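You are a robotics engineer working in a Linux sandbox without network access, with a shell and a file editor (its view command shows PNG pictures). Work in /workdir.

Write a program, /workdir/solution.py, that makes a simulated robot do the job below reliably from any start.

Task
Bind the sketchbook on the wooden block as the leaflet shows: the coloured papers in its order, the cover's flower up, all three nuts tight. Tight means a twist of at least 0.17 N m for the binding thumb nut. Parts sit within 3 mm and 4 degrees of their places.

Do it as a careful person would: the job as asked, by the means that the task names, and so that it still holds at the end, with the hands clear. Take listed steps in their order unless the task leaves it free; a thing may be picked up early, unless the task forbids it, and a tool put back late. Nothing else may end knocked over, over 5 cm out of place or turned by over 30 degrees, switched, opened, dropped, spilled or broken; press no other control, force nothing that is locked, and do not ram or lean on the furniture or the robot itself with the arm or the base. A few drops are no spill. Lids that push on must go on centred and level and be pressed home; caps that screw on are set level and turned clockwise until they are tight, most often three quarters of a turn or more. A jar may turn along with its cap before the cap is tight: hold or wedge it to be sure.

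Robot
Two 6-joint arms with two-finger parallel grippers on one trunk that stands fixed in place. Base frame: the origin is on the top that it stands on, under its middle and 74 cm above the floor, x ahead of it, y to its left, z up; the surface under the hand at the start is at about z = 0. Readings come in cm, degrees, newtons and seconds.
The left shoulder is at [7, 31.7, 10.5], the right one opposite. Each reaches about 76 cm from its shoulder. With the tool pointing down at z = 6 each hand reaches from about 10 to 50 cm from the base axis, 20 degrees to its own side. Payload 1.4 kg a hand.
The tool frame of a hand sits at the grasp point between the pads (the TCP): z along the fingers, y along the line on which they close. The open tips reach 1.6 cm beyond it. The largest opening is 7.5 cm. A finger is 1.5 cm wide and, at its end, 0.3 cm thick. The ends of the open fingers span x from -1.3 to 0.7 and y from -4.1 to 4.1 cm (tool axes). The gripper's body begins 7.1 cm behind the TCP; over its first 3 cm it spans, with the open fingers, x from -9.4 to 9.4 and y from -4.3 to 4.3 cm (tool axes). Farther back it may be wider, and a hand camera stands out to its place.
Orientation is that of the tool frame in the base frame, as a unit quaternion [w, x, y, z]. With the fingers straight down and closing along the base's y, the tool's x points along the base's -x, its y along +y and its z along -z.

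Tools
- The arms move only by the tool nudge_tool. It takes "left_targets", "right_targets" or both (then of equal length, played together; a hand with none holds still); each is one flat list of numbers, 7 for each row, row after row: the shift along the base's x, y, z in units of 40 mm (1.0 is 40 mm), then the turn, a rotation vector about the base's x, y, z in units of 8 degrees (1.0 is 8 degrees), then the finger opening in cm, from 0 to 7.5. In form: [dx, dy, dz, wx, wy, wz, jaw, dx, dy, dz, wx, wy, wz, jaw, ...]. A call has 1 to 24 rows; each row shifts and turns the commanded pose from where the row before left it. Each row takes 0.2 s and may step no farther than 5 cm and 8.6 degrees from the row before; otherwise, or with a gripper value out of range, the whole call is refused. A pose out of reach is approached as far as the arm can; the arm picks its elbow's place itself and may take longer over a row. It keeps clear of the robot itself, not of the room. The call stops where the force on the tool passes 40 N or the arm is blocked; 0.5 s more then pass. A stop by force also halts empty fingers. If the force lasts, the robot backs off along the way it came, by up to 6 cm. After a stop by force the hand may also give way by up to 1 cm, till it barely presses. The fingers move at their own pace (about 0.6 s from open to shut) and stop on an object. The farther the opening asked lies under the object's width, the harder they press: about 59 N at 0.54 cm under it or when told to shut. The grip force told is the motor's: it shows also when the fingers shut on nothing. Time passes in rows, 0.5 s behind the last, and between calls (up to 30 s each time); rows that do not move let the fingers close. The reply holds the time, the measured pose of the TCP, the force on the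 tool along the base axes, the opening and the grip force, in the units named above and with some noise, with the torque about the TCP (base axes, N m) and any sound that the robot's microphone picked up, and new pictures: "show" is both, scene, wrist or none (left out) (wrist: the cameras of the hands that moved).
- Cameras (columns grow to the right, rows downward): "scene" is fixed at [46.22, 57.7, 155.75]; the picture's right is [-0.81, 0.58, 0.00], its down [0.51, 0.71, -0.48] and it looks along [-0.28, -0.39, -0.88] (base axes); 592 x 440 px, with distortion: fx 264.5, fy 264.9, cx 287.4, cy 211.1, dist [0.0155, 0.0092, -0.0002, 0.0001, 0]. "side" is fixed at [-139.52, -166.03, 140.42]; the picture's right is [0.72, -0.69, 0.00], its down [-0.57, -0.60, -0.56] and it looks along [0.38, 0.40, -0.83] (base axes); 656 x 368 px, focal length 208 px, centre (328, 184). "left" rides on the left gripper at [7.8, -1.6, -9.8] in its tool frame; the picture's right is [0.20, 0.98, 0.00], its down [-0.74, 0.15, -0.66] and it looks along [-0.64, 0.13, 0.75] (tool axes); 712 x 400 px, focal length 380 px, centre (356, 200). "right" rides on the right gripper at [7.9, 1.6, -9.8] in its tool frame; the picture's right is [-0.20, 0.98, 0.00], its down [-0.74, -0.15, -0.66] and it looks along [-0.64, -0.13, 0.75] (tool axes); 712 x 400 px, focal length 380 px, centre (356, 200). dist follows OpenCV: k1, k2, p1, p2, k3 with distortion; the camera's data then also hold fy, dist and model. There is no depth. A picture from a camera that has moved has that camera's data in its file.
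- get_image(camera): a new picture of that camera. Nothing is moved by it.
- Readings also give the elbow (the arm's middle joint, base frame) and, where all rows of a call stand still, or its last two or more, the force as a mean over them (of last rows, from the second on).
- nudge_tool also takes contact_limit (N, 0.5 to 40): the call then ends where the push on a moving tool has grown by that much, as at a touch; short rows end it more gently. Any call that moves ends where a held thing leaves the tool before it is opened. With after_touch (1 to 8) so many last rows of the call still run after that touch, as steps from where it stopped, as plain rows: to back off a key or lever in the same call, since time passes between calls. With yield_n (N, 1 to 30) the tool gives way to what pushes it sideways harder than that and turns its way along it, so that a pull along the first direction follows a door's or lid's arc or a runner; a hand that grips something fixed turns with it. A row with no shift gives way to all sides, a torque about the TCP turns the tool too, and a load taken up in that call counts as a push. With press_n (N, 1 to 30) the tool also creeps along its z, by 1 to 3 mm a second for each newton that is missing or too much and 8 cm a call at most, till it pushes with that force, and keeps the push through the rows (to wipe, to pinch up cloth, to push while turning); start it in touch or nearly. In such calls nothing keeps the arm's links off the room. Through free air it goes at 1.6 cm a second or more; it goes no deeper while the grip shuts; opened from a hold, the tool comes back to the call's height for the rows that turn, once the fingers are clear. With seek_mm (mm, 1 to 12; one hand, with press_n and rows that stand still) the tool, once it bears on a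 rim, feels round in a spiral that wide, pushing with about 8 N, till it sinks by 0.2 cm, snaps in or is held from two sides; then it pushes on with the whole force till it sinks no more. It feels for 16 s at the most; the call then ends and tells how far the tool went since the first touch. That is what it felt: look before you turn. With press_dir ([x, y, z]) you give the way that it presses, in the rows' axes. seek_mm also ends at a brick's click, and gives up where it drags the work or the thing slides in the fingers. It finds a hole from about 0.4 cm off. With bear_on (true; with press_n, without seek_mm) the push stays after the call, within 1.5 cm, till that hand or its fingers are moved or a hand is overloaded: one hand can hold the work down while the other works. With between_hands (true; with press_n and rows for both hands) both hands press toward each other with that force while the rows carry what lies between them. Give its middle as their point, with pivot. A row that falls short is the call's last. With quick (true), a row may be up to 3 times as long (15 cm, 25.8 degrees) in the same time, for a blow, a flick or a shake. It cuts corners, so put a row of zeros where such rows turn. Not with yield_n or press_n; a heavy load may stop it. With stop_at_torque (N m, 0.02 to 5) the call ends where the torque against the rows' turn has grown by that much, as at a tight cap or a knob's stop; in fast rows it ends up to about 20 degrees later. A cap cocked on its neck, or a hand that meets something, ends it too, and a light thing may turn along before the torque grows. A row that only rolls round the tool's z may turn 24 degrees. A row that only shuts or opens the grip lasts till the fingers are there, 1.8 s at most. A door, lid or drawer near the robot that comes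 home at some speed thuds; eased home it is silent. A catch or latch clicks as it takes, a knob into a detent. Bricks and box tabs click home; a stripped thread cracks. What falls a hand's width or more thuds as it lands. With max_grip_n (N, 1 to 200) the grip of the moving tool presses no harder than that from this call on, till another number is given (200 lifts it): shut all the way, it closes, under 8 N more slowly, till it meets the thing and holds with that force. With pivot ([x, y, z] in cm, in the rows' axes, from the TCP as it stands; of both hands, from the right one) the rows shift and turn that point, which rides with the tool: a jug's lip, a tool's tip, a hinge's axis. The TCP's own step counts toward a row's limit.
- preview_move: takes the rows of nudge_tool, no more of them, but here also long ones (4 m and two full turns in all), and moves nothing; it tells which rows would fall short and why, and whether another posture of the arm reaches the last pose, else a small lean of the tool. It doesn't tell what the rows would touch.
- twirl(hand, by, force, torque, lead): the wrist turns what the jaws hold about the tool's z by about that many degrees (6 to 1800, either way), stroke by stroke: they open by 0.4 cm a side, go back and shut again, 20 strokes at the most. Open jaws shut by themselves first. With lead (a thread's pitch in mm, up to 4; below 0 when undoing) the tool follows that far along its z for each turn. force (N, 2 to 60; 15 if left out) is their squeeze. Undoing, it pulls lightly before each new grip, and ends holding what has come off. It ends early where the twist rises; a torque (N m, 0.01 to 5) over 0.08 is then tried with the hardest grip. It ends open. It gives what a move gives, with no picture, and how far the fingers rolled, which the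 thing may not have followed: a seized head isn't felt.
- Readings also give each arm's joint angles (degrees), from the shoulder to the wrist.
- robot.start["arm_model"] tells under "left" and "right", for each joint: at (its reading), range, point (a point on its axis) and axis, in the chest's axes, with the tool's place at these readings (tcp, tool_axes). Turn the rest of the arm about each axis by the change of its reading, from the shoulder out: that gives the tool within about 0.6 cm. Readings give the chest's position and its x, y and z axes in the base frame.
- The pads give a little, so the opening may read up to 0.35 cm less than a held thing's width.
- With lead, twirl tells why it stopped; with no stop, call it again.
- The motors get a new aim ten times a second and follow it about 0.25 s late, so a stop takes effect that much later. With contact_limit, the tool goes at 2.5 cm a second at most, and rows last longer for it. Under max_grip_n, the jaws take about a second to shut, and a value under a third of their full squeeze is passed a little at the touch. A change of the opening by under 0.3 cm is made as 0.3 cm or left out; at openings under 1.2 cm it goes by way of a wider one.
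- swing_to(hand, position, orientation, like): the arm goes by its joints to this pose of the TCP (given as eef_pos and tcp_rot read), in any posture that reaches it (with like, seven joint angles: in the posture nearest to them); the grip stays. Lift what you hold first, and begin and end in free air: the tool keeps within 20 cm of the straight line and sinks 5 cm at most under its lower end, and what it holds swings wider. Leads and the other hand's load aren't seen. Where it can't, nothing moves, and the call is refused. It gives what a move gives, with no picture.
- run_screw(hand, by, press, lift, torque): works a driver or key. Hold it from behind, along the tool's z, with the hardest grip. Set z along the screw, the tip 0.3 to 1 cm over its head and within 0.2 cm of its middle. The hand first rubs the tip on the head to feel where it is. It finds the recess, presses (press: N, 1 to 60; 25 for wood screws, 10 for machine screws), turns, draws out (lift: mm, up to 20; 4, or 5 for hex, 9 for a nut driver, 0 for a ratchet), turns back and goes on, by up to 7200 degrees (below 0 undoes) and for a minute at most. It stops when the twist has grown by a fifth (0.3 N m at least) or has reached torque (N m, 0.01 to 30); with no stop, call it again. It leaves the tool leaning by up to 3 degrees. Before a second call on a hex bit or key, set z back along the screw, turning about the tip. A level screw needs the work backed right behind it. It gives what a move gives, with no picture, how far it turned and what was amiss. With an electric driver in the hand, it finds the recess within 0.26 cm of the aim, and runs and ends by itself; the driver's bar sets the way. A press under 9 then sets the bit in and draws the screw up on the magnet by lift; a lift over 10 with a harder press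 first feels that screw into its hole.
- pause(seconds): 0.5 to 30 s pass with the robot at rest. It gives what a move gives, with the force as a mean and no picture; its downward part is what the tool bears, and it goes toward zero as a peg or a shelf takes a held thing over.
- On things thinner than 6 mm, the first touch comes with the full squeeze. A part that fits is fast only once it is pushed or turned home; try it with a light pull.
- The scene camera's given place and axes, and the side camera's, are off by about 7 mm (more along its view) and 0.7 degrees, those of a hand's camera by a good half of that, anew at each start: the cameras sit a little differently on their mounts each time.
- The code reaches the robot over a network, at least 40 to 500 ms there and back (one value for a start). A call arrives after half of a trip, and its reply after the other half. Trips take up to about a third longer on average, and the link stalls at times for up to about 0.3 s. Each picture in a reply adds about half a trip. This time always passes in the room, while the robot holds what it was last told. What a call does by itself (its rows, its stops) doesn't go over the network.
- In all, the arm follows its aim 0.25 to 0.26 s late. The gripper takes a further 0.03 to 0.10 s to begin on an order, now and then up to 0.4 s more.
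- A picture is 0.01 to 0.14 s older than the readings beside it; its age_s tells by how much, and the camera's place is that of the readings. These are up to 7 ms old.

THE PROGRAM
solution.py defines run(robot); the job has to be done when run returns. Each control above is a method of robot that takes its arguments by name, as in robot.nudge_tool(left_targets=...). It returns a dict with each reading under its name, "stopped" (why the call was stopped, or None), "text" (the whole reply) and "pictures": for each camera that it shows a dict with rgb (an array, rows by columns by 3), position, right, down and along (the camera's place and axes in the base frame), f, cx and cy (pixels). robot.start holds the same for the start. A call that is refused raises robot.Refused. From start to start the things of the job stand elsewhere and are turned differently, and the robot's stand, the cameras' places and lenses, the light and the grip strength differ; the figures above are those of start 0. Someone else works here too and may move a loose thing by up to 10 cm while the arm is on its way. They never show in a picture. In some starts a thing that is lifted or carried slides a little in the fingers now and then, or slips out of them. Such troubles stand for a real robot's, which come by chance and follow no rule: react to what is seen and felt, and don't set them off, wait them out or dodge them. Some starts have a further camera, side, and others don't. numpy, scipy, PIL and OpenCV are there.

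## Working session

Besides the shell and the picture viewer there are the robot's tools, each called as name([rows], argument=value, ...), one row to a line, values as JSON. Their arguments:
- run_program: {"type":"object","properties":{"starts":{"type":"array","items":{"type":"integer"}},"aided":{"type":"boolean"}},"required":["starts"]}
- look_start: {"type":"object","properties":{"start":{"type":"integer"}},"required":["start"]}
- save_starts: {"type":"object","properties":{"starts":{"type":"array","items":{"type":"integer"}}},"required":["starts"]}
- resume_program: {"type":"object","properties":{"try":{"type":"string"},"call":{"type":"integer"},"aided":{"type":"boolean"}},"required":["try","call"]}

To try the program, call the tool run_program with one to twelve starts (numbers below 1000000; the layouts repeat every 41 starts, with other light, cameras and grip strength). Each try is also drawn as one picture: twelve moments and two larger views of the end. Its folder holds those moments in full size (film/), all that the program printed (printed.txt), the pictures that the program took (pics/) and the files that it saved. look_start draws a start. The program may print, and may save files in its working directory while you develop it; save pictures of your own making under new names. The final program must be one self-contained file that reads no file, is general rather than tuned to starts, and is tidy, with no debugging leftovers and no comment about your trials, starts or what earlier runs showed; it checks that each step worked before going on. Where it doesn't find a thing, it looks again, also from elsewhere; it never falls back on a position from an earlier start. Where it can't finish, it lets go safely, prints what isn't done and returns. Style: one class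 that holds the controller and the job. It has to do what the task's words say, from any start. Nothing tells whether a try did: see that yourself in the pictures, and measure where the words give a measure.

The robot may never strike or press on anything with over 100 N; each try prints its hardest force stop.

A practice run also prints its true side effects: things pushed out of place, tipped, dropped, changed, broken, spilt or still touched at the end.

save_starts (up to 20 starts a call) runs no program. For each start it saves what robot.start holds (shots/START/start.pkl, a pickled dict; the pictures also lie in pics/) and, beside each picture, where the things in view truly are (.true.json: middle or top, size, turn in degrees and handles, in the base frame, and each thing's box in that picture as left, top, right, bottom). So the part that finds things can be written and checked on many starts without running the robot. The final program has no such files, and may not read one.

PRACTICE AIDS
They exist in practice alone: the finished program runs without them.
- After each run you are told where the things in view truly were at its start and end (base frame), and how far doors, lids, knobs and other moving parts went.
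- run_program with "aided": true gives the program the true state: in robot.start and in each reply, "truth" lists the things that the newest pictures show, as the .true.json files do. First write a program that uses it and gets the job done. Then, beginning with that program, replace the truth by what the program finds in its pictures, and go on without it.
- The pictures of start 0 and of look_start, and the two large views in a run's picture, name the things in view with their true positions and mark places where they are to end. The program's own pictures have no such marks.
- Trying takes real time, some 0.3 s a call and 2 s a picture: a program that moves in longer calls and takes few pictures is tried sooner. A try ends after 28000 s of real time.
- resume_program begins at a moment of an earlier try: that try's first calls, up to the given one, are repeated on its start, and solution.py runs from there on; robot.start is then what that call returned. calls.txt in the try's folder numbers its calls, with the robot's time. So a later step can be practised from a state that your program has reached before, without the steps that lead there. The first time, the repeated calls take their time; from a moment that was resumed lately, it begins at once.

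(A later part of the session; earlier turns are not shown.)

```bash
cd /workdir && cat src/b_vision.py
```

```text
# Shapes are lists of primitives: (kind, pose, size).

def box(centre, size):
    return "box", shift(*centre), np.array(size) / 2


def rod(centre, radius, height):
    return "rod", shift(*centre), np.array([radius, radius, height / 2])


def ring(centre, radius):
    return "ring", shift(*centre), np.array([radius, radius, 0])


def stroke(start, end):
    return "stroke", shift(*start), np.array(end) - start


def placed(pose, shape):
    return [(kind, pose @ own, size) for kind, own, size in shape]


def outline(shape, eye, step):
    """Points on the edges that face the eye, and the edges' directions there."""
    points, directions = [], []
    for kind, pose, size in shape:
        local = (eye - pose[:3, 3]) @ pose[:3, :3]
        lines, circles = [], []
        if kind == "stroke":
            lines.append((size / 2, size / 2))
        elif kind == "box":
            for axis in np.flatnonzero(size > 0.3):
                for a, b in ((1, 1), (1, -1), (-1, 1), (-1, -1)):
                    side = np.roll([0, a, b], axis)
                    if (side * local > size).any():
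                        lines.append((side * size, np.eye(3)[axis] * size))
        else:
            circles.append((size[2], 0, np.pi))
        if kind == "rod":
            facing = np.arctan2(local[1], local[0])
            half = np.arccos(min(1, size[0] / (norm(local[:2]) + 1e-9)))
            if half > 0:
                circles.append((-size[2], facing, half))
                lines += [(size * [np.cos(a), np.sin(a), 0], size * [0, 0, 1])
                          for a in (facing - half, facing + half)]
        for middle, half in lines:
            count = int(np.clip(2 * norm(half) / step, 1, 120))
            t = (np.arange(count)[:, None] + 0.5) / count * 2 - 1
            points.append(carry(pose, middle + t * half))
            directions.append(np.tile(pose[:3, :3] @ half / norm(half), (count, 1)))
        for height, middle, half in circles:
            count = int(max(2 * half * size[0] / step, 4 * half, 1))
            a = middle + ((np.arange(count) + 0.5) / count * 2 - 1) * half
            points.append(carry(pose, np.c_[size[0] * np.cos(a), size[0] * np.sin(a), height + 0 * a]))
            directions.append(np.c_[-np.sin(a), np.cos(a), 0 * a] @ pose[:3, :3].T)
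    return np.vstack(points), np.vstack(directions)


def solids(shape):
    """The boxes and rods of a shape as stacks of inverse poses and half sizes."""
    kept = [(inverse(pose), size) for kind, pose, size in shape if kind in ("box", "rod")]
    return np.array([k[0] for k in kept]).reshape(-1, 4, 4), np.array([k[1] for k in kept]).reshape(-1, 1, 3)


def hidden(shape, eye, points):
    """Which points lie behind the shape's boxes and rods."""
    slim = [(kind, pose, size * [0.7, 0.7, 1] if kind == "rod" else size) for kind, pose, size in shape]
    into, half = solids(slim)
    start = carry(into, eye[None])
    ray = carry(into, points) - start + 1e-9
    half = half - np.minimum(0.1, 0.25 * half)
    near, far = (-half - start) / ray, (half - start) / ray
    enter, leave = np.minimum(near, far).max(-1), np.maximum(near, far).min(-1)
    return ((enter < leave) & (enter < 1) & (leave > 0)).any(0)


def distances(shape, points):
    """Signed distance of each point from the nearest of the shape's boxes and rods."""
    into, half = solids(shape)
    over = np.abs(carry(into, points)) - half
    return (norm(np.maximum(over, 0), axis=-1) + np.minimum(over.max(-1), 0)).min(0, initial=99)


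# Fitting shapes to the edges in pictures. A view holds a picture and its camera's pose.

INDEPENDENT_EDGES = 40  # neighbouring edge points share their errors, so a fit counts as this many at most


def pixels(view, local):
    return local[..., :2] / np.maximum(local[..., 2:], 0.5) * view.focal + view.centre


def project(view, points):
    return pixels(view, carry(inverse(view.camera), points))


def on_level(view, spots, height):
    """Where the rays through these pixels meet a level plane."""
    flat = (np.asarray(spots, float) - view.centre) / view.focal
    rays = np.concatenate([flat, np.ones(flat.shape[:-1] + (1,))], -1) @ view.camera[:3, :3].T
    return view.camera[:3, 3] + rays * ((height - view.camera[2, 3]) / rays[..., 2:])


def lookup(image, spots, border=cv2.BORDER_REPLICATE):
    flat = spots.reshape(-1, spots.shape[-2], 2).astype(np.float32)
    values = cv2.remap(image, flat, None, cv2.INTER_LINEAR, borderMode=border)
    return values.reshape(spots.shape[:-1] + image.shape[2:])


def in_sight(view, points):
    """Which points are in the picture and not behind a hand."""
    spots = np.round(project(view, points)).astype(int)
    height, width = view.free.shape
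    return view.free[spots[..., 1].clip(0, height - 1), spots[..., 0].clip(0, width - 1)] > 0


def seen_edges(view, shape, pose, others, step, framed=True):
    eye = view.camera[:3, 3]
    points, directions = outline(shape, carry(inverse(pose), eye), step)
    world = carry(pose, points)
    keep = in_sight(view, world) if framed else np.ones(len(points), bool)
    keep[keep] = ~hidden(placed(pose, shape) + others, eye, world[keep])
    return points[keep], directions[keep]


def edge_geometry(view, pose, points, directions, pivot):
    """Pixels and normals of model edges, and how they shift with a small motion about the pivot."""
    into = inverse(view.camera) @ pose
    local = carry(into, points)
    spots = pixels(view, local)
    along = pixels(view, local + 0.01 * directions @ into[:3, :3].T) - spots
    normals = along[:, ::-1] * [-1, 1] / (norm(along, axis=1)[:, None] + 1e-12)
    depth = np.maximum(local[:, 2:], 0.5)
    slope = np.c_[normals, -(normals * local[:, :2] / depth).sum(1)] * view.focal / depth @ into[:3, :3]
    return spots, normals, np.c_[slope, np.cross(points - pivot, slope)]


def nearby_edges(view, spots, normals, reach):
    """Offsets and weights of the three strongest edges along each normal."""
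    across, along = np.arange(-reach - 2, reach + 2.1, 0.5), np.arange(-2, 2.1, 1)
    grid = (spots[:, None, None] + along[:, None, None] * (normals[:, ::-1] * [1, -1])[:, None, None]
            + across[:, None] * normals[:, None, None])
    profile = lookup(view.image, grid).mean(1)
    rise = profile[:, 3:] - profile[:, :-3]
    slope = norm(rise, axis=2)
    contrast = norm(rise / (profile[:, 3:] + profile[:, :-3] + 50) * 2, axis=2)[:, 1:-1]
    before, here, after = slope[:, :-2], slope[:, 1:-1], slope[:, 2:]
    peaks = np.where((here >= before) & (here > after), contrast, 0)
    offsets = across[1:-4] + 0.75 + 0.25 * (before - after) / np.minimum(before - 2 * here + after, -1e-6)
    best = np.argsort(-peaks, 1)[:, :3]
    weights = np.clip((np.take_along_axis(peaks, best, 1) - 0.03) / 0.1, 0, 1)
    return np.take_along_axis(offsets, best, 1), weights


def edge_distances(view):
    """For eight directions, each pixel's distance from an edge that runs that way."""
    if view.distances is None:
        smooth = cv2.GaussianBlur(np.log(view.image + 25), (0, 0), 0.8)
        dx, dy = cv2.Sobel(smooth, -1, 1, 0) / 8, cv2.Sobel(smooth, -1, 0, 1) / 8
        angle = np.arctan2(2 * (dx * dy).sum(2), (dx * dx - dy * dy).sum(2)) / 2 + np.pi / 2
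        edges = cv2.Canny((dx * 2000).astype(np.int16), (dy * 2000).astype(np.int16), 35, 60, L2gradient=True)
        edges = (edges > 0) & (view.free > 0)
        view.distances = np.array([
            cv2.distanceTransform(np.uint8(~(edges & (np.abs(np.sin(angle - k * np.pi / 8)) < 0.3))), cv2.DIST_L2, 3)
            for k in range(8)]).clip(0, 60).astype(np.uint8)
    return view.distances


def edge_score(view, poses, points, directions, width):
    """For each pose, how well the model's points fall on edges that run their way."""
    into = (inverse(view.camera) @ poses).astype(np.float32)
    spots = pixels(view, carry(into, points.astype(np.float32)))
    along = pixels(view, carry(into, (points + 0.1 * directions).astype(np.float32))) - spots
    way = np.round(np.arctan2(along[..., 1], along[..., 0]) * 8 / np.pi).astype(int) % 8
    column = np.round(spots[..., 0]).clip(0, view.free.shape[1] - 1).astype(int)
    row = np.round(spots[..., 1]).clip(0, view.free.shape[0] - 1).astype(int)
    near = np.maximum(0, 1 - edge_distances(view)[way, row, column] / width)
    return ((near - 0.3) * (view.free[row, column] > 0)).sum(-1)


def about(pivot, x):
    return shift(*pivot) @ motion(x) @ shift(*-pivot)


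def search_pose(views, shape, pose, covariance, others, pivot, step, count):
    """The best of many poses drawn round the expected one, narrowed down in rounds."""
    random = np.random.default_rng(0)
    models, slopes = [], []
    for view in views:
        points, directions = seen_edges(view, shape, pose, others, step, framed=False)
        spots, _, slope = edge_geometry(view, pose, points, directions, pivot)
        leeway = 2 * np.sqrt(((slope @ covariance) * slope).sum(1))[:, None]
        near = np.flatnonzero((np.abs(spots - view.centre) < view.centre + np.minimum(leeway, 120)).all(1))
        near = random.permutation(near)[:300]
        models.append((view, points[near], directions[near]))
        slopes.append(slope[near])
    slopes = np.vstack(slopes)
    if len(slopes) < 8:
        return pose
    tries = random.multivariate_normal(np.zeros(6), covariance, count)
    for width in (16, 11, 8, 6, 4):
        score = np.concatenate([sum(edge_score(view, pose @ about(pivot, part), points, directions, width)
                                    for view, points, directions in models)
                                for part in np.array_split(tries, len(tries) // 1000 + 1)])
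        best = tries[np.argsort(-score)[:count // 200 + 8]]
        jitter = inverse(inverse(covariance) + slopes.T @ slopes / len(slopes) / (0.17 * width) ** 2)
        tries = np.repeat(best, 40, 0) + random.multivariate_normal(np.zeros(6), jitter, 40 * len(best))
        tries[::40] = best
    return pose @ about(pivot, best[0])


def fit_pose(views, shape, expected, doubt, others=(), pivot=(0, 0, 0), step=0.4, tries=0,
             reaches=(6, 4, 3, 2)):
    """Fits a shape's pose to the edges in the views.

    doubt is the spread or covariance of the expected pose, in the shape's axes and about the pivot.
    Gives the pose, its information matrix, and the number and share of edge points that matched.
    """
    covariance = np.diag(doubt ** 2) if doubt.ndim == 1 else doubt
    pivot, others, prior = np.array(pivot, float), list(others), inverse(covariance)
    pose = search_pose(views, shape, expected, covariance, others, pivot, step, tries) if tries else expected
    for reach in reaches:
        matches = []
        for view in views:
            points, directions = seen_edges(view, shape, pose, others, step)
            if len(points):
                spots, normals, _ = edge_geometry(view, pose, points, directions, pivot)
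                offsets, weights = nearby_edges(view, spots, normals, reach)
                matches.append((view, points, directions, spots, normals, offsets, weights))
        if not matches:
            return SimpleNamespace(pose=pose, information=np.zeros((6, 6)), matched=0, share=0)
        for round_ in range(6):
            scale = max(0.5, reach / (1.5 + 0.7 * round_))
            information, pull, trust = np.zeros((6, 6)), np.zeros(6), []
            for view, points, directions, spots, normals, offsets, weights in matches:
                now, _, slope = edge_geometry(view, pose, points, directions, pivot)
                misses = offsets - ((now - spots) * normals).sum(1)[:, None]
                votes = weights * np.exp(-0.5 * (misses / scale) ** 2)
                votes /= votes.sum(1)[:, None] + 0.1
                information += slope.T @ (slope * votes.sum(1)[:, None]) / scale ** 2
                pull += slope.T @ (votes * misses).sum(1) / scale ** 2
                trust.append(votes.sum(1))
            moved = gap(np.eye(4), shift(*-pivot) @ inverse(expected) @ pose @ shift(*pivot))
            worth = 1 / (1 + sum(part.sum() for part in trust) / INDEPENDENT_EDGES)
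            pose = pose @ about(pivot, np.linalg.solve(worth * information + prior, worth * pull - prior @ moved))
    good = np.concatenate(trust) > 0.5
    return SimpleNamespace(pose=pose, information=information, matched=good.sum(), share=good.mean())
```

```bash
cd /workdir && cat src/c_world.py
```

```text
# The hands, in their tool frames.

FINGER_EDGES = np.array([[[0.60, 0.25, 1.50], [0.58, 0.64, -0.60]], [[0.60, 0.69, -1.12], [0.60, 1.78, -3.72]],
                         [[-0.65, -0.04, 1.39], [-4.65, 0.19, -3.02]], [[0.46, 0.01, 1.57], [0.51, 0.20, 1.61]]])
FINGER_SECTIONS = np.array([[1.6, -0.65, 0.62, 0.25], [-0.8, -2.6, 0.62, 0.68], [-4.8, -6.4, 0.7, 2.3],
                            [-6.5, -9.0, 1.1, 2.5]])  # z, x from, x to, thickness
FINGERTIP = 1.6
WIDEST = 7.5


def finger_edges(opening):
    return [stroke(*((edge + [0, opening / 2, 0]) * [1, side, 1])) for side in (-1, 1) for edge in FINGER_EDGES]


def hand_hulls(opening):
    """Convex pieces that together cover the hand in its own camera."""
    hulls = [np.array([(x, y, z) for x in (-3, 1.1) for y in (-4.6, 4.6) for z in (-6.3, -8)])]
    for side in (-1, 1):
        for pair in zip(FINGER_SECTIONS, FINGER_SECTIONS[1:]):
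            hulls.append(np.array([(x, side * (opening / 2 + y), z)
                                   for z, back, front, thick in pair for x in (back, front) for y in (0, thick)]))
    return hulls


def hand_balls(hand, opening):
    """Balls (centre, radius) that stand for the hand in clearance checks."""
    balls = [(*MOUNT[hand][:3, 3] * t + [0, 0, -10.6 + 9.79 * t], radius)
             for t, radius in ((0.3, 1), (0.5, 1), (0.7, 1), (1, 2))]
    balls += [(x, y, -8.7, 1.7) for x in (-7.8, -5.4, -3, -0.6) for y in (-2.8, 0, 2.8)]
    balls += [(-4.41, 0, -12, 3.2), (-4.41, 0, -16, 4)]
    for z in (1.45, 0.7, 0, -0.8, -1.7, -2.7, -3.8, -5, -6.2):
        back, front, thick = (np.interp(-z, -FINGER_SECTIONS[:, 0], FINGER_SECTIONS[:, k]) for k in (1, 2, 3))
        for x in np.linspace(back + thick / 2, front - thick / 2, int((front - back) / 1.5) + 2):
            balls += [(x, side * (opening + thick) / 2, z, thick / 2) for side in (-1, 1)]
    return np.array(balls)


def shape_balls(shape):
    balls = []
    for kind, pose, size in shape:
        if kind in ("box", "rod"):
            grid = np.meshgrid(*[np.linspace(-half, half, int(half) + 1) if half >= 1 else [0] for half in size])
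            balls += [(*point, max(size.min(), 0.3)) for point in carry(pose, np.stack(grid, -1).reshape(-1, 3))]
    return np.array(balls)


ARM_BALLS = ([(1, (0, 0, z), 4.5) for z in (0, 7, 14, 20, 26.4)]
             + [(2, (-6, 0, z), 3.5) for z in (5, 10, 15, 20)] + [(3, (0, 0, z), 3.8) for z in (0, 4)])


# The binding kit. Holes and posts lie along y. A part's origin is its middle; the bar's is on top of its plate.

BOARD_TOP, BLOCK_TOP = 0.9, 5.9
PITCH = 5.2
POSTS = (0, -PITCH, PITCH)
HOLE_RADIUS = 0.35
GROOVE_X = 2.7
BAR_THICK, POST_TOP = 0.4, 4.7
SHEET_WIDTH, SHEET_LENGTH, SHEET_HOLES = 11.8, 14.8, 4.8
STRIP_THICK = 0.5
NUT_RADIUS, NUT_HEIGHT = 1.15, 1.2
RACK_Y, RACK_X = 25.5, (-7.2, -3.2, 0.8, 4.8)
STRIP_REST = shift(-15.5, -27, 2.15)
SLOTS = {"blue paper": (0, -1), "back cover": (1, -1), "brown paper": (2, -1), "yellow paper": (3, -1),
         "front cover": (0, 1), "green paper": (1, 1), "white paper": (2, 1), "pink paper": (3, 1)}
ORDER = ("back cover", "white paper", "yellow paper", "pink paper", "blue paper", "green paper", "brown paper",
         "front cover")


def thickness(sheet):
    return 0.3 if "cover" in sheet else 0.5


STACK_TOP = BLOCK_TOP + sum(map(thickness, ORDER))


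def slot_pose(place, side):
    """A sheet upright in the rack, holes down."""
    return axes((0, 0, -1), (0, -side, 0), (-side, 0, 0),
                (RACK_X[place], side * RACK_Y, BOARD_TOP + SHEET_WIDTH / 2))


def sheet_shape(thick):
    return [box((0, 0, 0), (SHEET_WIDTH, SHEET_LENGTH, thick))]


def holes(x, thick):
    return [ring((x, y, thick / 2), HOLE_RADIUS) for y in POSTS]


def board_shape():
    shape = [box((-6, 0, BOARD_TOP / 2), (30, 80, BOARD_TOP))]
    for side in (-1, 1):
        shape += [box((-4.85, side * 6.8, 1.4), (0.6, 2.8, 1)), box((0, side * 9.5, 1.4), (3.2, 0.9, 1)),
                  box((-15.5, -27 + side * 2.75, 1.4), (5, 1, 1))]
        faces = sorted(RACK_X[place] + a * (thickness(name) / 2 + 0.1)
                       for name, (place, rack) in SLOTS.items() if rack == side for a in (-1, 1))
        ends = np.reshape([faces[0] - 1.25, *faces, faces[-1] + 1.25], (-1, 2))
        shape += [box(((a + b) / 2, side * RACK_Y + y, 2.4), (b - a, 1.5, 3)) for a, b in ends for y in (-2.7, 2.7)]
    return shape


GROOVE_CORNERS = [np.array([GROOVE_X + a * 0.88, b * 7.08, BLOCK_TOP]) for a, b in ((1, 1), (1, -1), (-1, -1), (-1, 1))]
BLOCK = [box((0, 0, 3.4), (9, 18, 5))] + [stroke(GROOVE_CORNERS[k - 1], GROOVE_CORNERS[k]) for k in range(4)]
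BAR = ([box((0, 0, -0.16), (1.58, 13.92, 0.32))] + [rod((0, y, 2.275), 0.3, 4.55) for y in POSTS]
       + [ring((0, y, POST_TOP), 0.2) for y in POSTS])
STRIP = [box((0, 0, 0), (2.2, SHEET_LENGTH, STRIP_THICK))] + holes(0, STRIP_THICK)
NUT = [rod((0, 0, 0.16), NUT_RADIUS, 0.88), ring((0, 0, NUT_HEIGHT / 2), 0.3)]
SEAT = shift(GROOVE_X, 0, BLOCK_TOP - 0.02)

# The table, the space of the leaflet behind the board and the clutter beside the board.
KEEP_OUT = [box((0, 0, -10), (300, 300, 20)), box((6, -62, 4), (44, 40, 8))] + placed(
    shift(10.5, 3, 0) @ turn(y=19), [box((5, 0, 14), (10, 62, 30))])


# Postures and grasps.

SURVEY = {LEFT: ([20, 0, 82, 85, -40, -90], [45, 0, 82, 85, -40, -90], [70, 0, 82, 85, -40, -90],
                 [100, 20, 70, 85, -50, -85], [90, -20, 110, 80, -35, -65], [80, -5, 80, 85, -20, -65],
                 [-5, 0, 82, 85, -40, -90], [-30, 10, 70, 80, -20, -95], [-30, -20, 102, 80, 0, -30],
                 [-20, -20, 102, 85, 40, 90], [15, 10, 72, 85, 40, 90], [30, -20, 102, 75, 0, 30]),
          RIGHT: ([60, 25, 50, 85, 40, 90], [45, 15, 67, 85, 40, 90], [60, 20, 62, 70, 0, 0],
                  [70, 20, 62, 85, -40, -90])}
PARKED = {LEFT: [60, -15, 92, 75, 0, 0], RIGHT: [25, -25, 120, 15, 0, 90]}
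APPROACH = 5.5
SHEET_OPENING = 2.6
ALONG_SHEET = axes((0, 1, 0), (0, 0, 1), (1, 0, 0))
LEFT_GRASP = shift(-4.3, 5.8, 0) @ turn(z=-35) @ ALONG_SHEET
RIGHT_GRASP = shift(-5.0, -4.5, 0) @ turn(z=22) @ ALONG_SHEET
SHEET_VIEW = shift(-7, -5, 10) @ turn(z=45) @ ALONG_SHEET
HANDOVER = shift(-2, -16, 24) @ turn(z=30) @ turn(y=20)
WATCH = shift(1, 0, 38) @ turn(z=232) @ turn(x=172) @ turn(y=-15)
```

```bash
cd /workdir && cat src/d_control.py
```

```text
class Binder:
    """Drives both arms by sight and does the job."""

    class Failed(Exception):
        """A step could not be done."""

    def __init__(self, robot):
        self.robot = robot
        self.state = robot.start
        self.opening = {hand: WIDEST for hand in FOOT}
        # Per arm: its foot in the work frame, joint offsets, joint give per N m, and its camera's mount.
        self.prior = {hand: np.r_[np.add(FOOT[hand], (-38, -36, 0)), np.zeros(9), 0, 0.03, 0.03, 0.7, 0.6, 0.6,
                                  np.zeros(6)] for hand in FOOT}
        self.doubt = {hand: np.r_[5, 5, 0.7, np.array([1.2, 1.2, 3]) * DEG, 0.01, 1.5, 1.5, 4, 3, 3,
                                  0.01, 0.15, 0.15, 0.6, 0.6, 0.8, 0.25, 0.25, 0.5, [0.3 * DEG] * 3] for hand in FOOT}
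        self.model = {hand: self.prior[hand].copy() for hand in FOOT}
        self.covariance = {hand: np.diag(self.doubt[hand] ** 2) for hand in FOOT}
        self.trim = {hand: np.eye(4) for hand in FOOT}
        self.sightings = {hand: [] for hand in FOOT}
        self.mounts = {hand: [] for hand in FOOT}
        self.shapes = {"board": board_shape(), "block": BLOCK, "bar": BAR, "strip": STRIP}
        self.poses = {"board": np.eye(4), "block": np.eye(4), "strip": STRIP_REST}
        for name, slot in SLOTS.items():
            self.shapes[name] = sheet_shape(thickness(name))
            self.poses[name] = slot_pose(*slot)
        self.held = {}
        self.random = np.random.default_rng(0)

    # Where the arms are.

    def reading(self, hand):
        """The TCP's pose as the motors tell it, from the arm's foot."""
        w, x, y, z = self.state[hand + "_tcp_rot"]
        return motion(np.r_[np.subtract(self.state[hand + "_eef_pos"], FOOT[hand]),
                            Rotation.from_quat([x, y, z, w]).as_rotvec()])

    @staticmethod
    def picture_pose(picture):
        return axes(picture["right"], picture["down"], picture["along"], picture["position"])

    def joints(self, hand):
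        return joints_for(self.reading(hand))

    @staticmethod
    def true_links(model, joints):
        return motion(model[:6]) @ link_frames(joints + model[6:12] + model[12:18] * gravity_torques(joints))

    def true_camera(self, hand, model, joints):
        return self.true_links(model, joints)[..., 6, :, :] @ MOUNT[hand] @ motion(model[18:])

    def tool(self, hand):
        """The TCP's true pose in the work frame."""
        return self.trim[hand] @ self.true_links(self.model[hand], self.joints(hand))[6]

    def solve(self, hand, pose):
        """The joint readings at which the TCP truly has this pose."""
        model = self.model[hand]
        true = joints_for(inverse(self.trim[hand] @ motion(model[:6])) @ pose)
        if np.isnan(true).any():
            return true
        rough = true - model[6:12] - model[12:18] * gravity_torques(true)
        return true - model[6:12] - model[12:18] * gravity_torques(rough)

    def calibrate(self, hand):
        """Refits the arm's model to all its sightings of the board and of its own fingers."""
        joints, cameras, weights = (np.array(part) for part in zip(*self.sightings[hand]))

        def misses(model):
            errors = (weights @ gap(self.true_camera(hand, model, joints), cameras)[..., None])[..., 0]
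            errors /= (1 + (errors ** 2).sum(1, keepdims=True) / 20) ** 0.25
            return np.concatenate([errors.ravel(), (model - self.prior[hand]) / self.doubt[hand]]
                                  + [weight @ (model[18:] - mount) for mount, weight in self.mounts[hand]])

        result = least_squares(misses, self.model[hand], x_scale=self.doubt[hand], max_nfev=8)
        self.model[hand] = result.x
        self.covariance[hand] = inverse(result.jac.T @ result.jac)

    # What is where.

    def pose_of(self, name):
        for hand, (held, in_hand) in self.held.items():
            if held == name:
                return self.tool(hand) @ in_hand
        return self.poses[name]

    def scene(self, without=()):
        names = list(self.poses) + [name for name, _ in self.held.values()]
        return [part for name in dict.fromkeys(names) if name not in without
                for part in placed(self.pose_of(name), self.shapes[name])]

    def balls(self, hand, joints, opening, load):
        """Centres and radii of the balls that cover an arm, its hand and a load, for rows of joint angles."""
        links = self.trim[hand] @ self.true_links(self.model[hand], joints)
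        on_hand = hand_balls(hand, opening)
        if load:
            on_hand = np.vstack([on_hand, shape_balls(placed(load[1], self.shapes[load[0]]))])
        centres = [carry(links[:, link], [place]) for link, place, _ in ARM_BALLS]
        return (np.concatenate(centres + [carry(links[:, 6], on_hand[:, :3])], 1),
                np.r_[[radius for _, _, radius in ARM_BALLS], on_hand[:, 3]])

    def clearance(self, hand, joints, opening=None, load=None, without=()):
        """For rows of joint angles, the least distance of the arm from the things and from the other arm."""
        other = RIGHT if hand == LEFT else LEFT
        centres, radii = self.balls(hand, joints, self.opening[hand] if opening is None else opening, load)
        things = self.scene(tuple(without) + ((load[0],) if load else ())) + KEEP_OUT
        theirs, their_radii = self.balls(other, self.joints(other)[None], self.opening[other], None)
        points = centres.reshape(-1, 3)
        apart = np.minimum(distances(things, points), (cdist(points, theirs[0]) - their_radii).min(1))
        return (apart.reshape(len(joints), -1) - radii).min(1)

    # Looking.

    def snap(self, hand):
        """A view from a hand's camera, placed by the arm's model."""
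        picture = self.robot.get_image(camera=hand)["pictures"][hand]
        read = shift(*-np.array(FOOT[hand])) @ self.picture_pose(picture) @ inverse(MOUNT[hand])
        view = SimpleNamespace(
            hand=hand, joints=joints_for(read), rgb=picture["rgb"], focal=picture["f"], distances=None,
            centre=np.array([picture["cx"], picture["cy"]]) - 0.5, opening=self.state[hand + "_width"],
            image=cv2.GaussianBlur(picture["rgb"].astype(np.float32), (0, 0), 0.6))
        view.camera = self.trim[hand] @ self.true_camera(hand, self.model[hand], view.joints)
        self.mask_hands(view)
        return view

    def mask_hands(self, view):
        hand, other = view.hand, RIGHT if view.hand == LEFT else LEFT
        covered = np.zeros(view.rgb.shape[:2], np.uint8)
        into = inverse(MOUNT[hand] @ motion(self.model[hand][18:]))
        for hull in hand_hulls(view.opening):
            cv2.fillConvexPoly(covered, cv2.convexHull(np.int32(pixels(view, carry(into, hull)))), 1)
        centres, radii = self.balls(other, self.joints(other)[None], self.opening[other], None)
        for centre, radius in zip(carry(inverse(view.camera), centres[0]), radii):
            if centre[2] > max(radius, 0.5 * norm(centre)):
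                size = (radius + 0.5) * view.focal * norm(centre) / centre[2] ** 2
                cv2.circle(covered, tuple(int(k) for k in pixels(view, centre)), int(size), 1, -1)
        covered[[0, -1]] = covered[:, [0, -1]] = 1
        view.free = 1 - cv2.dilate(covered, np.ones((7, 7), np.uint8))
        view.distances = None

    def sight_fingers(self, view):
        """Finds the camera's mount from the outline of the open fingers."""
        mount = MOUNT[view.hand]
        own = SimpleNamespace(**{**vars(view), "camera": mount, "distances": None,
                                 "free": np.pad(np.ones_like(view.free)[5:-5, 5:-5], 5)})
        fit = fit_pose([own], finger_edges(view.opening), np.eye(4), np.r_[0.4, 0.3, 0.45, [0.3 * DEG] * 3],
                       pivot=mount[:3, 3], step=0.15, tries=3000)
        if fit.share > 0.88:
            to_camera = np.kron(np.eye(2), mount[:3, :3].T)
            weight = self.weight(to_camera @ fit.information @ to_camera.T, spread(0.03, 0.05))
            self.mounts[view.hand].append((gap(np.eye(4), inverse(mount) @ inverse(fit.pose) @ mount), weight))
            self.model[view.hand][18:] = np.median([seen for seen, _ in self.mounts[view.hand]], 0)
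            self.mask_hands(view)

    @staticmethod
    def weight(information, floor):
        """Whitening matrix of a fit's pose, with allowance for model errors."""
        covariance = 9 * inverse(information + np.diag(spread(20, 50) ** -2)) + np.diag(floor ** 2)
        return inverse(np.linalg.cholesky(covariance))

    def locate(self, view):
        """Finds the view's camera from the edges of the board and its things, and learns from it."""
        hand, model = view.hand, self.model[view.hand]
        camera = self.true_camera(hand, model, view.joints)
        nudged = [self.true_camera(hand, model + step, view.joints) for step in np.diag(self.doubt[hand] * 1e-3)]
        slopes = gap(camera, np.array(nudged)).T / (self.doubt[hand] * 1e-3)
        doubt = 1.5 * slopes @ self.covariance[hand] @ slopes.T + np.diag(spread(0.12, 0.25) ** 2)
        carried = [name for name, _ in self.held.values()]
        fixed = self.scene(carried)
        in_front = [part for name in carried for part in placed(self.pose_of(name), self.shapes[name])]
        view.camera = camera
        vague = np.sqrt(np.trace(doubt[:3, :3]) + 900 * np.trace(doubt[3:, 3:]))
        for widen, tries in ((1, 0), (3, 4000))[int(vague > 0.5):] if vague < 1.5 else ((1, 40000),):
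            fit = fit_pose([view], fixed, np.eye(4), widen * doubt, in_front, camera[:3, 3], 0.5, tries,
                           (12, 8, 5, 3, 2) if tries else (6, 4, 3, 2))
            view.located = fit.share > 0.72 and fit.matched > 60
            if view.located:
                view.camera = inverse(fit.pose) @ camera
                kept = [seen for seen in self.sightings[hand] if np.abs(seen[0] - view.joints).max() > 3]
                weight = self.weight(fit.information, spread(0.07, 0.15))
                self.sightings[hand] = kept + [(view.joints, view.camera, weight)]
                self.calibrate(hand)
                break
        self.trim[hand] = view.camera @ inverse(self.true_camera(hand, self.model[hand], view.joints))
        return fit

    def look(self, hand):
        view = self.snap(hand)
        if len(self.mounts[hand]) < 4 and view.opening > WIDEST - 0.2:
            self.sight_fingers(view)
        self.locate(view)
        return view

    def sight(self, views, name, doubt, shape=None, expected=None, tries=0, step=0.25):
        """Fits one thing's pose near where it is expected."""
        return fit_pose(views, shape or self.shapes[name], self.pose_of(name) if expected is None else expected,
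                        doubt, self.scene([name]), step=step, tries=tries)

    # Moving.

    def play(self, hand, steps, **options):
        """Sends rows of shifts and turns; tells whether all of them ran."""
        for first in range(0, len(steps), 24):
            rows = [np.r_[step[:3] / 4, step[3:] / DEG / 8, self.opening[hand]] for step in steps[first:first + 24]]
            self.state = self.robot.nudge_tool(**{hand + "_targets": np.concatenate(rows).tolist()}, **options)
            if self.state["stopped"]:
                return False
        return True

    def step(self, hand, change, pace=1.5, **options):
        """Moves by a shift and a rotation vector, at pace cm a row."""
        count = int(max(norm(change[:3]) / pace, norm(change[3:]) / DEG / min(4 * pace, 7))) + 1
        return self.play(hand, [change / count] * count, **options)

    def way_to(self, hand, pose):
        joints = self.solve(hand, pose)
        if np.isnan(joints).any():
            raise self.Failed("a pose is out of reach")
        return gap(self.reading(hand), link_frames(joints)[6])

    def line(self, hand, pose, pace=1.5, within=0.12, corrections=3, **options):
        """Goes straight to a pose, then makes up for the sag until it is within so many cm."""
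        if not self.step(hand, self.way_to(hand, pose), pace, **options):
            return False
        for _ in range(corrections):
            rest = self.way_to(hand, pose)
            if norm(rest[:3]) < within and norm(rest[3:]) < 3.5 * within * DEG:
                break
            self.step(hand, rest, pace)
        return True

    def route(self, hand, goal, margin=2.0):
        """Corners of a clear path in joint space."""
        start, load = self.joints(hand), self.held.get(hand)
        ends = self.clearance(hand, np.array([start, goal]), load=load) - 0.25

        def clear(a, b):
            count = int(np.abs(b - a).max() / 2.5) + 2
            along = self.random.permutation(np.linspace(a, b, count))
            for joints in np.array_split(along, count // 6 + 1):
                away = np.abs(joints[:, None] - [start, goal]).max(-1)
                if (self.clearance(hand, joints, load=load) < np.minimum(margin, (ends + away / 12).min(1))).any():
                    return False
            return True

        if clear(start, goal):
            return [start, goal]
        reached = {0: [start], 1: [goal]}
        for attempt in range(300):
            margin = min(margin, 3 - attempt / 120)
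            middle = start + (goal - start) * self.random.uniform(0, 1) + [0, -10, -5, 0, 0, 0]
            via = np.clip(middle + self.random.normal(0, 8 + attempt / 8, 6), LOWEST + 5, HIGHEST - 5)
            if self.clearance(hand, via[None], load=load)[0] < margin:
                continue
            sides = [side for side in reached if clear(reached[side][0], via)]
            if len(sides) == 2:
                return [start, via, goal]
            for side in sides:
                for other in reached[1 - side][1:][-3:]:
                    if clear(via, other):
                        return [start, other, via, goal] if side else [start, via, other, goal]
                reached[side].append(via)
        raise self.Failed("no clear way for the %s arm" % hand)

    def swing(self, hand, goal, pace=3.5):
        """Goes round everything to these joint angles."""
        self.trim[hand] = np.eye(4)
        corners, steps = self.route(hand, np.array(goal, float)), []
        for a, b in zip(corners, corners[1:]):
            fine = link_frames(np.linspace(a, b, 21))[:, 6]
            moves = gap(fine[:-1], fine[1:])
            count = int(20 * max(norm(moves[:, :3], axis=1).max() / pace,
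                                 norm(moves[:, 3:], axis=1).max() / DEG / (2 * pace))) + 1
            tools = link_frames(np.linspace(a, b, count + 1))[:, 6]
            steps += list(gap(tools[:-1], tools[1:]))
        return self.play(hand, steps)

    def travel(self, hand, pose, pace=3.5, within=0.3):
        """Goes round everything to this pose."""
        self.trim[hand] = np.eye(4)
        goal = self.solve(hand, pose)
        if joint_room(goal) < 0:
            raise self.Failed("a pose is out of reach")
        if not self.swing(hand, goal, pace):
            return False
        rest = self.way_to(hand, pose)
        return norm(rest[:3]) < within and norm(rest[3:]) < 3.5 * within * DEG or self.line(hand, pose, within=within)

    def jaws(self, hand, opening, **options):
        """Sets the opening and gives the one that was reached."""
        self.opening[hand] = opening
        self.play(hand, [np.zeros(6)] * 2, **options)
        return self.state[hand + "_width"]
```

```bash
cd /workdir && cat src/e_job.py; cat solution.py; cat devrun.py; cat devtools.py
```

```text
    def hold_at(self, hand, goal):
        """The TCP's pose that puts what the hand holds at the goal."""
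        return goal @ inverse(self.held[hand][1])

    def note_held(self, hand, pose):
        self.held[hand] = (self.held[hand][0], inverse(self.tool(hand)) @ pose)

    def take(self, hand, name):
        self.held[hand] = (name, inverse(self.tool(hand)) @ self.pose_of(name))
        self.poses.pop(name, None)

    def let_go(self, hand, opening, lands=None):
        name = self.held[hand][0]
        self.poses[name] = self.pose_of(name) if lands is None else lands
        del self.held[hand]
        self.jaws(hand, opening)

    # Getting to know the table.

    def survey(self):
        """Finds the board and calibrates both arms on it."""
        self.step(LEFT, np.array([0, 0, 4.0, 0, 0, 0]))
        views = []
        for posture in SURVEY[LEFT]:
            self.swing(LEFT, posture)
            views.append(self.look(LEFT))
        if len(self.sightings[LEFT]) < 4:
            raise self.Failed("the board was not found")
        self.swing(LEFT, PARKED[LEFT])
        base = motion(self.model[LEFT][:6])
        self.prior[RIGHT][:2] = carry(base, np.subtract(FOOT[RIGHT], FOOT[LEFT]))[:2]
        self.prior[RIGHT][5] = self.model[LEFT][5]
        self.doubt[RIGHT][:2] = 2.5
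        self.model[RIGHT] = self.prior[RIGHT].copy()
        self.covariance[RIGHT] = np.diag(self.doubt[RIGHT] ** 2)
        self.step(RIGHT, np.array([-2.0, 0, 3.0, 0, 0, 0]))
        for posture in SURVEY[RIGHT]:
            self.swing(RIGHT, posture)
            self.look(RIGHT)
        if len(self.sightings[RIGHT]) < 3:
            raise self.Failed("the right camera did not find the board")
        self.travel(RIGHT, shift(-6, 0, 19) @ turn(y=15) @ RIGHT_GRASP)
        self.look(RIGHT)
        self.swing(RIGHT, PARKED[RIGHT])
        return views

    # Picking things up from above with the left hand.

    def choose_grasp(self, name, grasps, opening, goals):
        """The best of the (cost, grasp) pairs that can both fetch the thing and put it at the goals."""
        pose, best = self.poses[name], (-99, None, None)
        for cost, flip, grasp in sorted(grasps, key=lambda option: option[0]):
            if -cost < best[0]:
                break
            there = pose @ turn(z=flip) @ grasp
            tools = [there, there @ shift(0, 0, -2.5), there @ shift(0, 0, -APPROACH), shift(0, 0, 4) @ there]
            joints = np.array([self.solve(LEFT, tool) for tool in tools + [goal @ grasp for goal in goals]])
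            room = joint_room(joints).min()
            if room > 2:
                free = self.clearance(LEFT, joints[:4], opening, without=[name, "board"]).min()
                score = min(room - 8, 0) / 4 + 4 * min(free - 0.6, 0) - cost
                if free > 0 and score > best[0]:
                    best = score, flip, grasp
        if best[2] is None:
            raise self.Failed("there is no way to grasp the " + name)
        self.poses[name] = pose @ turn(z=best[1])
        return best[2]

    def fetch(self, name, grasps, opening, goals, width, **grip):
        """Grasps a thing that lies somewhere; looks again on the way, as it may have been moved."""
        for _ in range(5):
            if name not in self.poses:
                self.find(name)
            grasp = self.choose_grasp(name, grasps, opening, goals)
            self.jaws(LEFT, opening)
            self.travel(LEFT, self.poses[name] @ grasp @ shift(0, 0, -APPROACH))
            for back in (2.2, 0):
                fit = self.sight([self.look(LEFT)], name, spread((0.3, 0.3, 0.1), (1, 1, 2)), tries=1500)
                if fit.share < 0.6 or fit.matched < 12:
                    del self.poses[name]
                    break
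                self.poses[name] = fit.pose
                self.line(LEFT, fit.pose @ grasp @ shift(0, 0, -back), pace=0.8, within=0.07)
            else:
                if width - 0.4 < self.jaws(LEFT, 0, **grip) < width + 0.3:
                    self.take(LEFT, name)
                    if self.step(LEFT, np.array([0, 0, 4.0, 0, 0, 0]), pace=0.8):
                        return
                self.held.pop(LEFT, None)
                self.poses.pop(name, None)
                self.jaws(LEFT, opening)
            self.step(LEFT, np.r_[-2.5 * self.tool(LEFT)[:3, 2], 0, 0, 0])
        raise self.Failed("the %s could not be picked up" % name)

    def align(self, hand, goal, watch, within, rounds=7):
        """Brings what the hand holds to the goal; watch gives the pose at which it is seen."""
        for attempt in range(rounds + 1):
            pose = watch()
            self.note_held(hand, pose)
            rest = gap(pose, goal)
            off = np.abs(rest[:2]).max() + PITCH * abs(rest[5])
            if off < within and abs(rest[2]) < 0.15 or attempt == rounds:
                return off
            way = self.way_to(hand, self.hold_at(hand, goal))
            self.step(hand, way * (1 if norm(rest[:3]) > 0.3 else 0.7), pace=0.6)

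    def watch_held(self, doubt):
        fit = self.sight([self.look(LEFT)], self.held[LEFT][0], doubt, tries=1500)
        if fit.share < 0.5:
            raise self.Failed("the %s is not in the hand" % self.held[LEFT][0])
        return fit.pose

    # The post bar.

    def seat_bar(self):
        grasps = [(abs(yaw) / 40 + abs(lean - 5) / 20, flip, shift(0, 0, 3.4) @ turn(z=yaw) @ DOWN @ turn(y=-lean))
                  for flip in (0, 180) for yaw in range(-60, 61, 20) for lean in (-15, -5, 5, 15, 25, 35)]
        self.fetch("bar", grasps, 2.6, [SEAT, shift(0, 0, 3) @ SEAT], 0.6)
        self.travel(LEFT, self.hold_at(LEFT, shift(0, 0, 3) @ SEAT), pace=2.5)
        self.align(LEFT, shift(0, 0, 1.5) @ SEAT, lambda: self.watch_held(spread(0.3, 2)), 0.15)
        self.align(LEFT, shift(0, 0, 0.65) @ SEAT, lambda: self.watch_held(spread(0.1, 0.5)), 0.06)
        self.step(LEFT, np.array([0, 0, -0.9, 0, 0, 0]), pace=0.15)
        self.note_held(LEFT, self.watch_held(spread(0.2, 1)))
        self.let_go(LEFT, 2.6, SEAT)
        self.step(LEFT, np.r_[-4 * self.tool(LEFT)[:3, 2], 0, 0, 0])
        self.poses["bar"] = self.sight([self.look(LEFT)], "bar", spread(0.2, 1)).pose

    # The covers and papers.

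    def draw_sheet(self, name):
        """The left hand lifts a sheet out of the rack by its inner top corner."""
        self.jaws(LEFT, SHEET_OPENING)
        self.travel(LEFT, self.poses[name] @ LEFT_GRASP @ shift(0, 0, -APPROACH))
        fit = self.sight([self.look(LEFT)], name, spread((0.02, 0.05, 0.15), (0.3, 1.5, 0.1)))
        self.poses[name] = fit.pose
        self.line(LEFT, fit.pose @ LEFT_GRASP, pace=1)
        self.jaws(LEFT, 0)
        self.take(LEFT, name)
        foot = carry(fit.pose, [SHEET_WIDTH / 2, 0, 0])
        for up, lean in ((3.8, 2), (6, 11), (10, 18), (15.5, 30)):
            goal = shift(0, 0, up) @ shift(*foot) @ turn(y=-lean) @ shift(*-foot) @ fit.pose
            self.line(LEFT, self.hold_at(LEFT, goal), pace=1.2, corrections=0)

    def pass_sheet(self, name):
        """The right hand takes the sheet over by the edge that will overhang the block."""
        self.travel(LEFT, self.hold_at(LEFT, HANDOVER), pace=2.5)
        self.jaws(RIGHT, SHEET_OPENING)
        self.travel(RIGHT, self.pose_of(name) @ SHEET_VIEW, within=1)
        fit = self.sight([self.look(RIGHT)], name, spread(0.6, 3), tries=3000)
        self.note_held(LEFT, fit.pose)
        self.travel(RIGHT, fit.pose @ RIGHT_GRASP @ shift(0, 0, -5))
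        self.line(RIGHT, fit.pose @ RIGHT_GRASP, pace=1, within=0.2)
        if self.jaws(RIGHT, 0) < thickness(name) - 0.2:
            raise self.Failed("the right hand missed the " + name)
        self.take(RIGHT, name)
        del self.held[LEFT]
        self.jaws(LEFT, SHEET_OPENING)
        self.step(LEFT, np.r_[-4.5 * self.tool(LEFT)[:3, 2], 0, 0, 0])

    def watch_sheet(self, name, doubt):
        shape = self.shapes[name] + holes(SHEET_HOLES, thickness(name))
        fit = self.sight([self.snap(LEFT)], name, doubt, shape, tries=3000)
        if fit.share < 0.5:
            raise self.Failed("the %s is not in the hand" % name)
        return fit.pose

    def thread_sheet(self, name, stack):
        """The right hand slips the sheet over the posts while the left camera watches from above."""
        self.travel(LEFT, WATCH @ inverse(MOUNT[LEFT]))
        self.jaws(LEFT, WIDEST)
        view = self.look(LEFT)
        bar = self.poses["bar"] = self.sight([view], "bar", spread((0.08, 0.08, 0.02), (0.1, 1.5, 0.3))).pose
        thick, tips = thickness(name), carry(bar, [0, 0, POST_TOP])
        drop = np.clip(tips[2] - 1 - thick - stack, 0.2, 1.2)
        tilt = np.arcsin((1.55 - drop) / (SHEET_WIDTH / 2 + SHEET_HOLES)) / DEG

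        def over(height):
            on_post = carry(bar, [0, 0, min(height, tips[2]) - bar[2, 3]])
            return (shift(on_post[0], on_post[1], height + thick / 2) @ turn(z=heading(bar)) @ turn(y=tilt)
                    @ shift(-SHEET_HOLES, 0, 0))

        self.travel(RIGHT, self.hold_at(RIGHT, over(tips[2] + 3)), pace=2.5)
        self.align(RIGHT, over(tips[2] + 1.2), lambda: self.watch_sheet(name, spread(0.6, 3)), 0.3)
        self.align(RIGHT, over(tips[2] + 0.35), lambda: self.watch_sheet(name, spread(0.15, 0.7)), 0.07)
        for height in np.linspace(tips[2] - 0.8, stack + drop, int((tips[2] - 0.8 - stack - drop) / 1.2) + 2):
            self.line(RIGHT, self.hold_at(RIGHT, over(height)), pace=0.3, corrections=0)
            self.note_held(RIGHT, self.watch_sheet(name, spread(0.15, 0.7)))
        lies = shift(bar[0, 3], bar[1, 3], stack + thick / 2) @ turn(z=heading(bar)) @ shift(-SHEET_HOLES, 0, 0)
        self.let_go(RIGHT, thick + 0.7, lies)
        self.step(RIGHT, np.r_[-5.5 * self.tool(RIGHT)[:3, 2], 0, 0, 0], pace=0.6)
        self.poses[name] = self.watch_sheet(name, spread((0.1, 0.1, 0.2), (0.5, 1.5, 0.5)))
        self.swing(RIGHT, PARKED[RIGHT])

    def lay_sheet(self, name):
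        stack = BLOCK_TOP + sum(thickness(below) for below in ORDER[:ORDER.index(name)])
        self.draw_sheet(name)
        self.pass_sheet(name)
        self.thread_sheet(name, stack)

    # The spine strip.

    def watch_posts(self):
        self.jaws(LEFT, WIDEST)
        self.travel(LEFT, WATCH @ inverse(MOUNT[LEFT]))
        view = self.look(LEFT)
        self.poses["bar"] = self.sight([view], "bar", spread((0.08, 0.08, 0.02), (0.1, 0.7, 0.3))).pose
        return view

    def lay_strip(self):
        bar = self.poses["bar"]
        tips = carry(bar, [0, 0, POST_TOP])
        lies = shift(tips[0], tips[1], STACK_TOP + STRIP_THICK / 2) @ turn(z=heading(bar))
        grasps = [(abs(lean + 10) / 20, flip, shift(0, -1.3 * side, -0.15) @ turn(z=-90 * side) @ DOWN @ turn(y=lean)
                   @ shift(0, 0, -FINGERTIP)) for flip in (0, 180) for side in (-1, 1) for lean in (-20, -10, 0, 10)]
        self.fetch("strip", grasps, 3.8, [lies, shift(0, 0, 3.5) @ lies], 2.2)
        self.travel(LEFT, self.hold_at(LEFT, shift(0, 0, 3.5) @ lies), pace=2.5)
        clear = tips[2] - STACK_TOP
        self.align(LEFT, shift(0, 0, clear + 1) @ lies, lambda: self.watch_held(spread(0.3, 2)), 0.2)
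        self.align(LEFT, shift(0, 0, clear + 0.3) @ lies, lambda: self.watch_held(spread(0.1, 0.5)), 0.07)
        self.line(LEFT, self.hold_at(LEFT, shift(0, 0, 0.15) @ lies), pace=0.2, corrections=0)
        self.watch_held(spread(0.1, 0.5))
        self.let_go(LEFT, 3.2, lies)
        self.step(LEFT, np.r_[-4 * self.tool(LEFT)[:3, 2], 0, 0, 0])
        view = self.watch_posts()
        self.poses["strip"] = self.sight([view], "strip", spread(0.1, 0.5)).pose

    # The nuts.

    def start_nut(self, name, post):
        self.shapes[name] = NUT
        tip = carry(self.poses["bar"], [0, post, POST_TOP])
        on_tip = shift(*tip) @ shift(0, 0, NUT_HEIGHT / 2)
        grasps = [(abs(flip) / 400 + abs(lean) / 5, flip, shift(0, 0, -0.45) @ DOWN @ turn(y=lean) @ shift(0, 0, -FINGERTIP))
                  for flip in range(-180, 180, 15) for lean in (-20, -10, 0, 10, 20)]
        self.fetch(name, grasps, 4.5, [], 2.4)
        self.travel(LEFT, self.hold_at(LEFT, shift(0, 0, 2.5) @ on_tip @ turn(z=NUT_TURN)) , pace=2.5)


def run(robot):
    Binder(robot).work()
import sys; sys.path.insert(0,'/workdir')
from devrun import *
def run(robot):
    s=Dev(Proxy(robot))
    try:
        s.step(LEFT, np.array([0, 0, 4.0, 0, 0, 0]))
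        for posture in SURVEY[LEFT]:
            s.swing(LEFT, posture); s.look(LEFT)
        s.mark('survey'); print(time.process_time())
    except Exception: traceback.print_exc(limit=-2,file=sys.stdout)
import sys,pickle,time,os,traceback
from devtools import *
class Proxy:
    def __init__(s,robot,n=0):
        s.r=robot; s.start=robot.start; s.Refused=robot.Refused; s.n=n; s.truth={}; s.f=open('dev.log','w'); s.upd(robot.start); s.t=0
    def upd(s,r):
        if r.get('truth'): s.last=r['truth']
    def log(s,*a): print('%3d'%s.n,*a,file=s.f,flush=True)
    def __getattr__(s,k):
        fn=getattr(s.r,k)
        def call(**kw):
            try: r=fn(**kw)
            except Exception as e: s.log('REFUSED',k,e); raise
            s.n+=1; s.upd(r); s.t=r.get('t',s.t)
            extra=[l for l in r.get('text','').split('\n') if l and not l.startswith(('t:','left','right','chest','head','stops so far'))] if k!='get_image' else []
            if r.get('stopped') or extra: s.log('  !!',k,r.get('stopped'),extra)
            return r
        return call
class Dev(Binder):
    def log(s,*a): s.robot.log(*a)
    def tr(s,name):
        key={'bar':'post bar','strip':'spine strip','block':'binding block'}.get(name,'binding thumb nut' if 'nut' in name else name+' block' if 'paper' in name else name)
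        return [t for t in getattr(s.robot,'last',[]) if t['name']==key]
    def B(s):
        if not hasattr(s,'_B'): t=s.tr('block')[0]['centre']; s._B=np.array([t[0],t[1],0])
        return s._B
    def trs(s,name):
        try: return ' truth '+' '.join('%s y%.0f t%.0f'%(np.array(t['centre'])-s.B(),t['yaw'],t['tilt']) for t in s.tr(name)) if s.tr(name) else ''
        except Exception: return ''
    def snap(s,hand):
        v=super().snap(hand); v.n=s.robot.n; s.keep(v); return v
    def keep(s,v):
        os.makedirs('views',exist_ok=True)
        pickle.dump(dict(view={k:x for k,x in vars(v).items() if k not in('image','distances','rgb','free')},poses={n:s.pose_of(n) for n in list(s.poses)+[h[0] for h in s.held.values()]},model=s.model[v.hand],truth=getattr(s.robot,'last',None),free=np.packbits(v.free)),open('views/%04d.pkl'%v.n,'wb'))
    def locate(s,v):
        c=v.camera; f=super().locate(v); s.log('locate',v.hand,'%.2f %d'%(f.share,f.matched),'' if v.located else 'NO',f6(gap(c,v.camera))); s.keep(v); return f
    def sight(s,views,name,doubt,shape=None,expected=None,**kw):
        e=s.pose_of(name) if expected is None else expected; f=super().sight(views,name,doubt,shape,expected,**kw); v=views[-1]
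        s.log('sight',name,'%.2f %d'%(f.share,f.matched),'at',f6(gap(np.eye(4),f.pose)),'d',f6(gap(e,f.pose))+s.trs(name)); s.keep(v)
        os.makedirs('ov',exist_ok=True); im=overlay(v,shape or s.shapes[name],f.pose,s.scene([name]),s=2,step=.3); cv2.imwrite('ov/%04d_%s.jpg'%(v.n,name.replace(' ','_')),im); return f
    def stat(s,h): return 'F%s T%s w%.2f'%(np.round(s.state[h+'_contact_force'],0),np.array(s.state[h+'_ft_torque']),s.state[h+'_width'])
    def line(s,h,pose,*a,**k):
        s.inl=1; r=super().line(h,pose,*a,**k); s.inl=0; s.log(' line',h,pose[:3,3],'err',f6(gap(pose,s.tool(h))),s.stat(h),'room %.0f'%joint_room(s.joints(h))); return r
    def step(s,h,c,*a,**k):
        t=s.tool(h); r=super().step(h,c,*a,**k)
        if not getattr(s,'inl',0): s.log(' step',h,f6(c),'went',f6(gap(t,s.tool(h))),s.stat(h))
        return r
    def route(s,h,g,*a,**k):
        t=time.time(); r=super().route(h,g,*a,**k); s.log(' route',h,len(r)-2,'vias to',g.round(),'%.1fs'%(time.time()-t)); return r
    def jaws(s,h,o,**k):
        r=super().jaws(h,o,**k); s.log(' jaws',h,o,s.stat(h),'g',s.state[h+'_gripper_force']); return r
    def mark(s,tag):
        s.log('MARK',tag,'t',s.robot.t); print('mark',tag,s.robot.n)
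        pickle.dump({k:v for k,v in vars(s).items() if k!='robot'},open('state_%d.pkl'%s.robot.n,'wb'))
    @classmethod
    def resume(c,robot,run,n):
        s=c.__new__(c); s.__dict__.update(pickle.load(open('/workdir/runs/%s/state_%d.pkl'%(run,n),'rb'))); s.robot=Proxy(robot,n)
        if 'left_eef_pos' in robot.start: s.state=robot.start
        return s
import job, numpy as np, cv2
from job import *
np.set_printoptions(precision=2,suppress=True,linewidth=170)
def f6(x): return '[%s | %s]'%(' '.join('%.2f'%v for v in x[:3]),' '.join('%.2f'%v for v in x[3:]/DEG))
def overlay(view,shape,pose=np.eye(4),others=(),s=1,step=.4,im=None,mask=True):
    if im is None:
        im=(255*(view.rgb[:,:,::-1]/255.)**.75).astype(np.uint8)
        if mask: im[view.free==0]=im[view.free==0]*[1,.75,.75]+[0,0,0]
        im=cv2.resize(im,None,fx=s,fy=s,interpolation=cv2.INTER_CUBIC)
    P,D=seen_edges(view,shape,pose,list(others),step)
    if len(P):
        u,n,_=edge_geometry(view,pose,P,D,np.zeros(3)); o,w=nearby_edges(view,u,n,2); g=((np.abs(o)<1)&(w>.2)).any(1)
        for p,k in zip(u,g): cv2.circle(im,(int((p[0]+.5)*s),int((p[1]+.5)*s)),1 if s>1 else 1,(0,255,0) if k else (0,0,255),-1)
    return im
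class Fake:
    def __init__(s,start): s.start=start; s.pic=None
    def get_image(s,camera): return {'pictures':{camera:s.pic}}
import pickle,glob
def loadview(run,n):
    d=pickle.load(open('/workdir/runs/%s/views/%04d.pkl'%(run,n),'rb')); v=SimpleNamespace(**d['view'])
    v.rgb=cv2.imread(picfile(run,n))[:,:,::-1].copy()
    v.image=cv2.GaussianBlur(v.rgb.astype(np.float32),(0,0),.6); v.distances=None; v.free=np.unpackbits(d['free']).reshape(400,712); v.poses=d['poses']; v.truth=d['truth']; v.model=d['model']
    return v

import os
def picfile(run,n):
    R='/workdir/runs/%s/'%run; vs=sorted(int(f[:4]) for f in os.listdir(R+'views'))
    ps=sorted((f for f in os.listdir(R+'pics') if f.endswith('png') and not f.startswith('000')),key=lambda f:int(f.split('_')[0]))
    ps=ps[len(ps)-len(vs):] if len(ps)>len(vs) else ps
    return R+'pics/'+ps[vs.index(n)]
```

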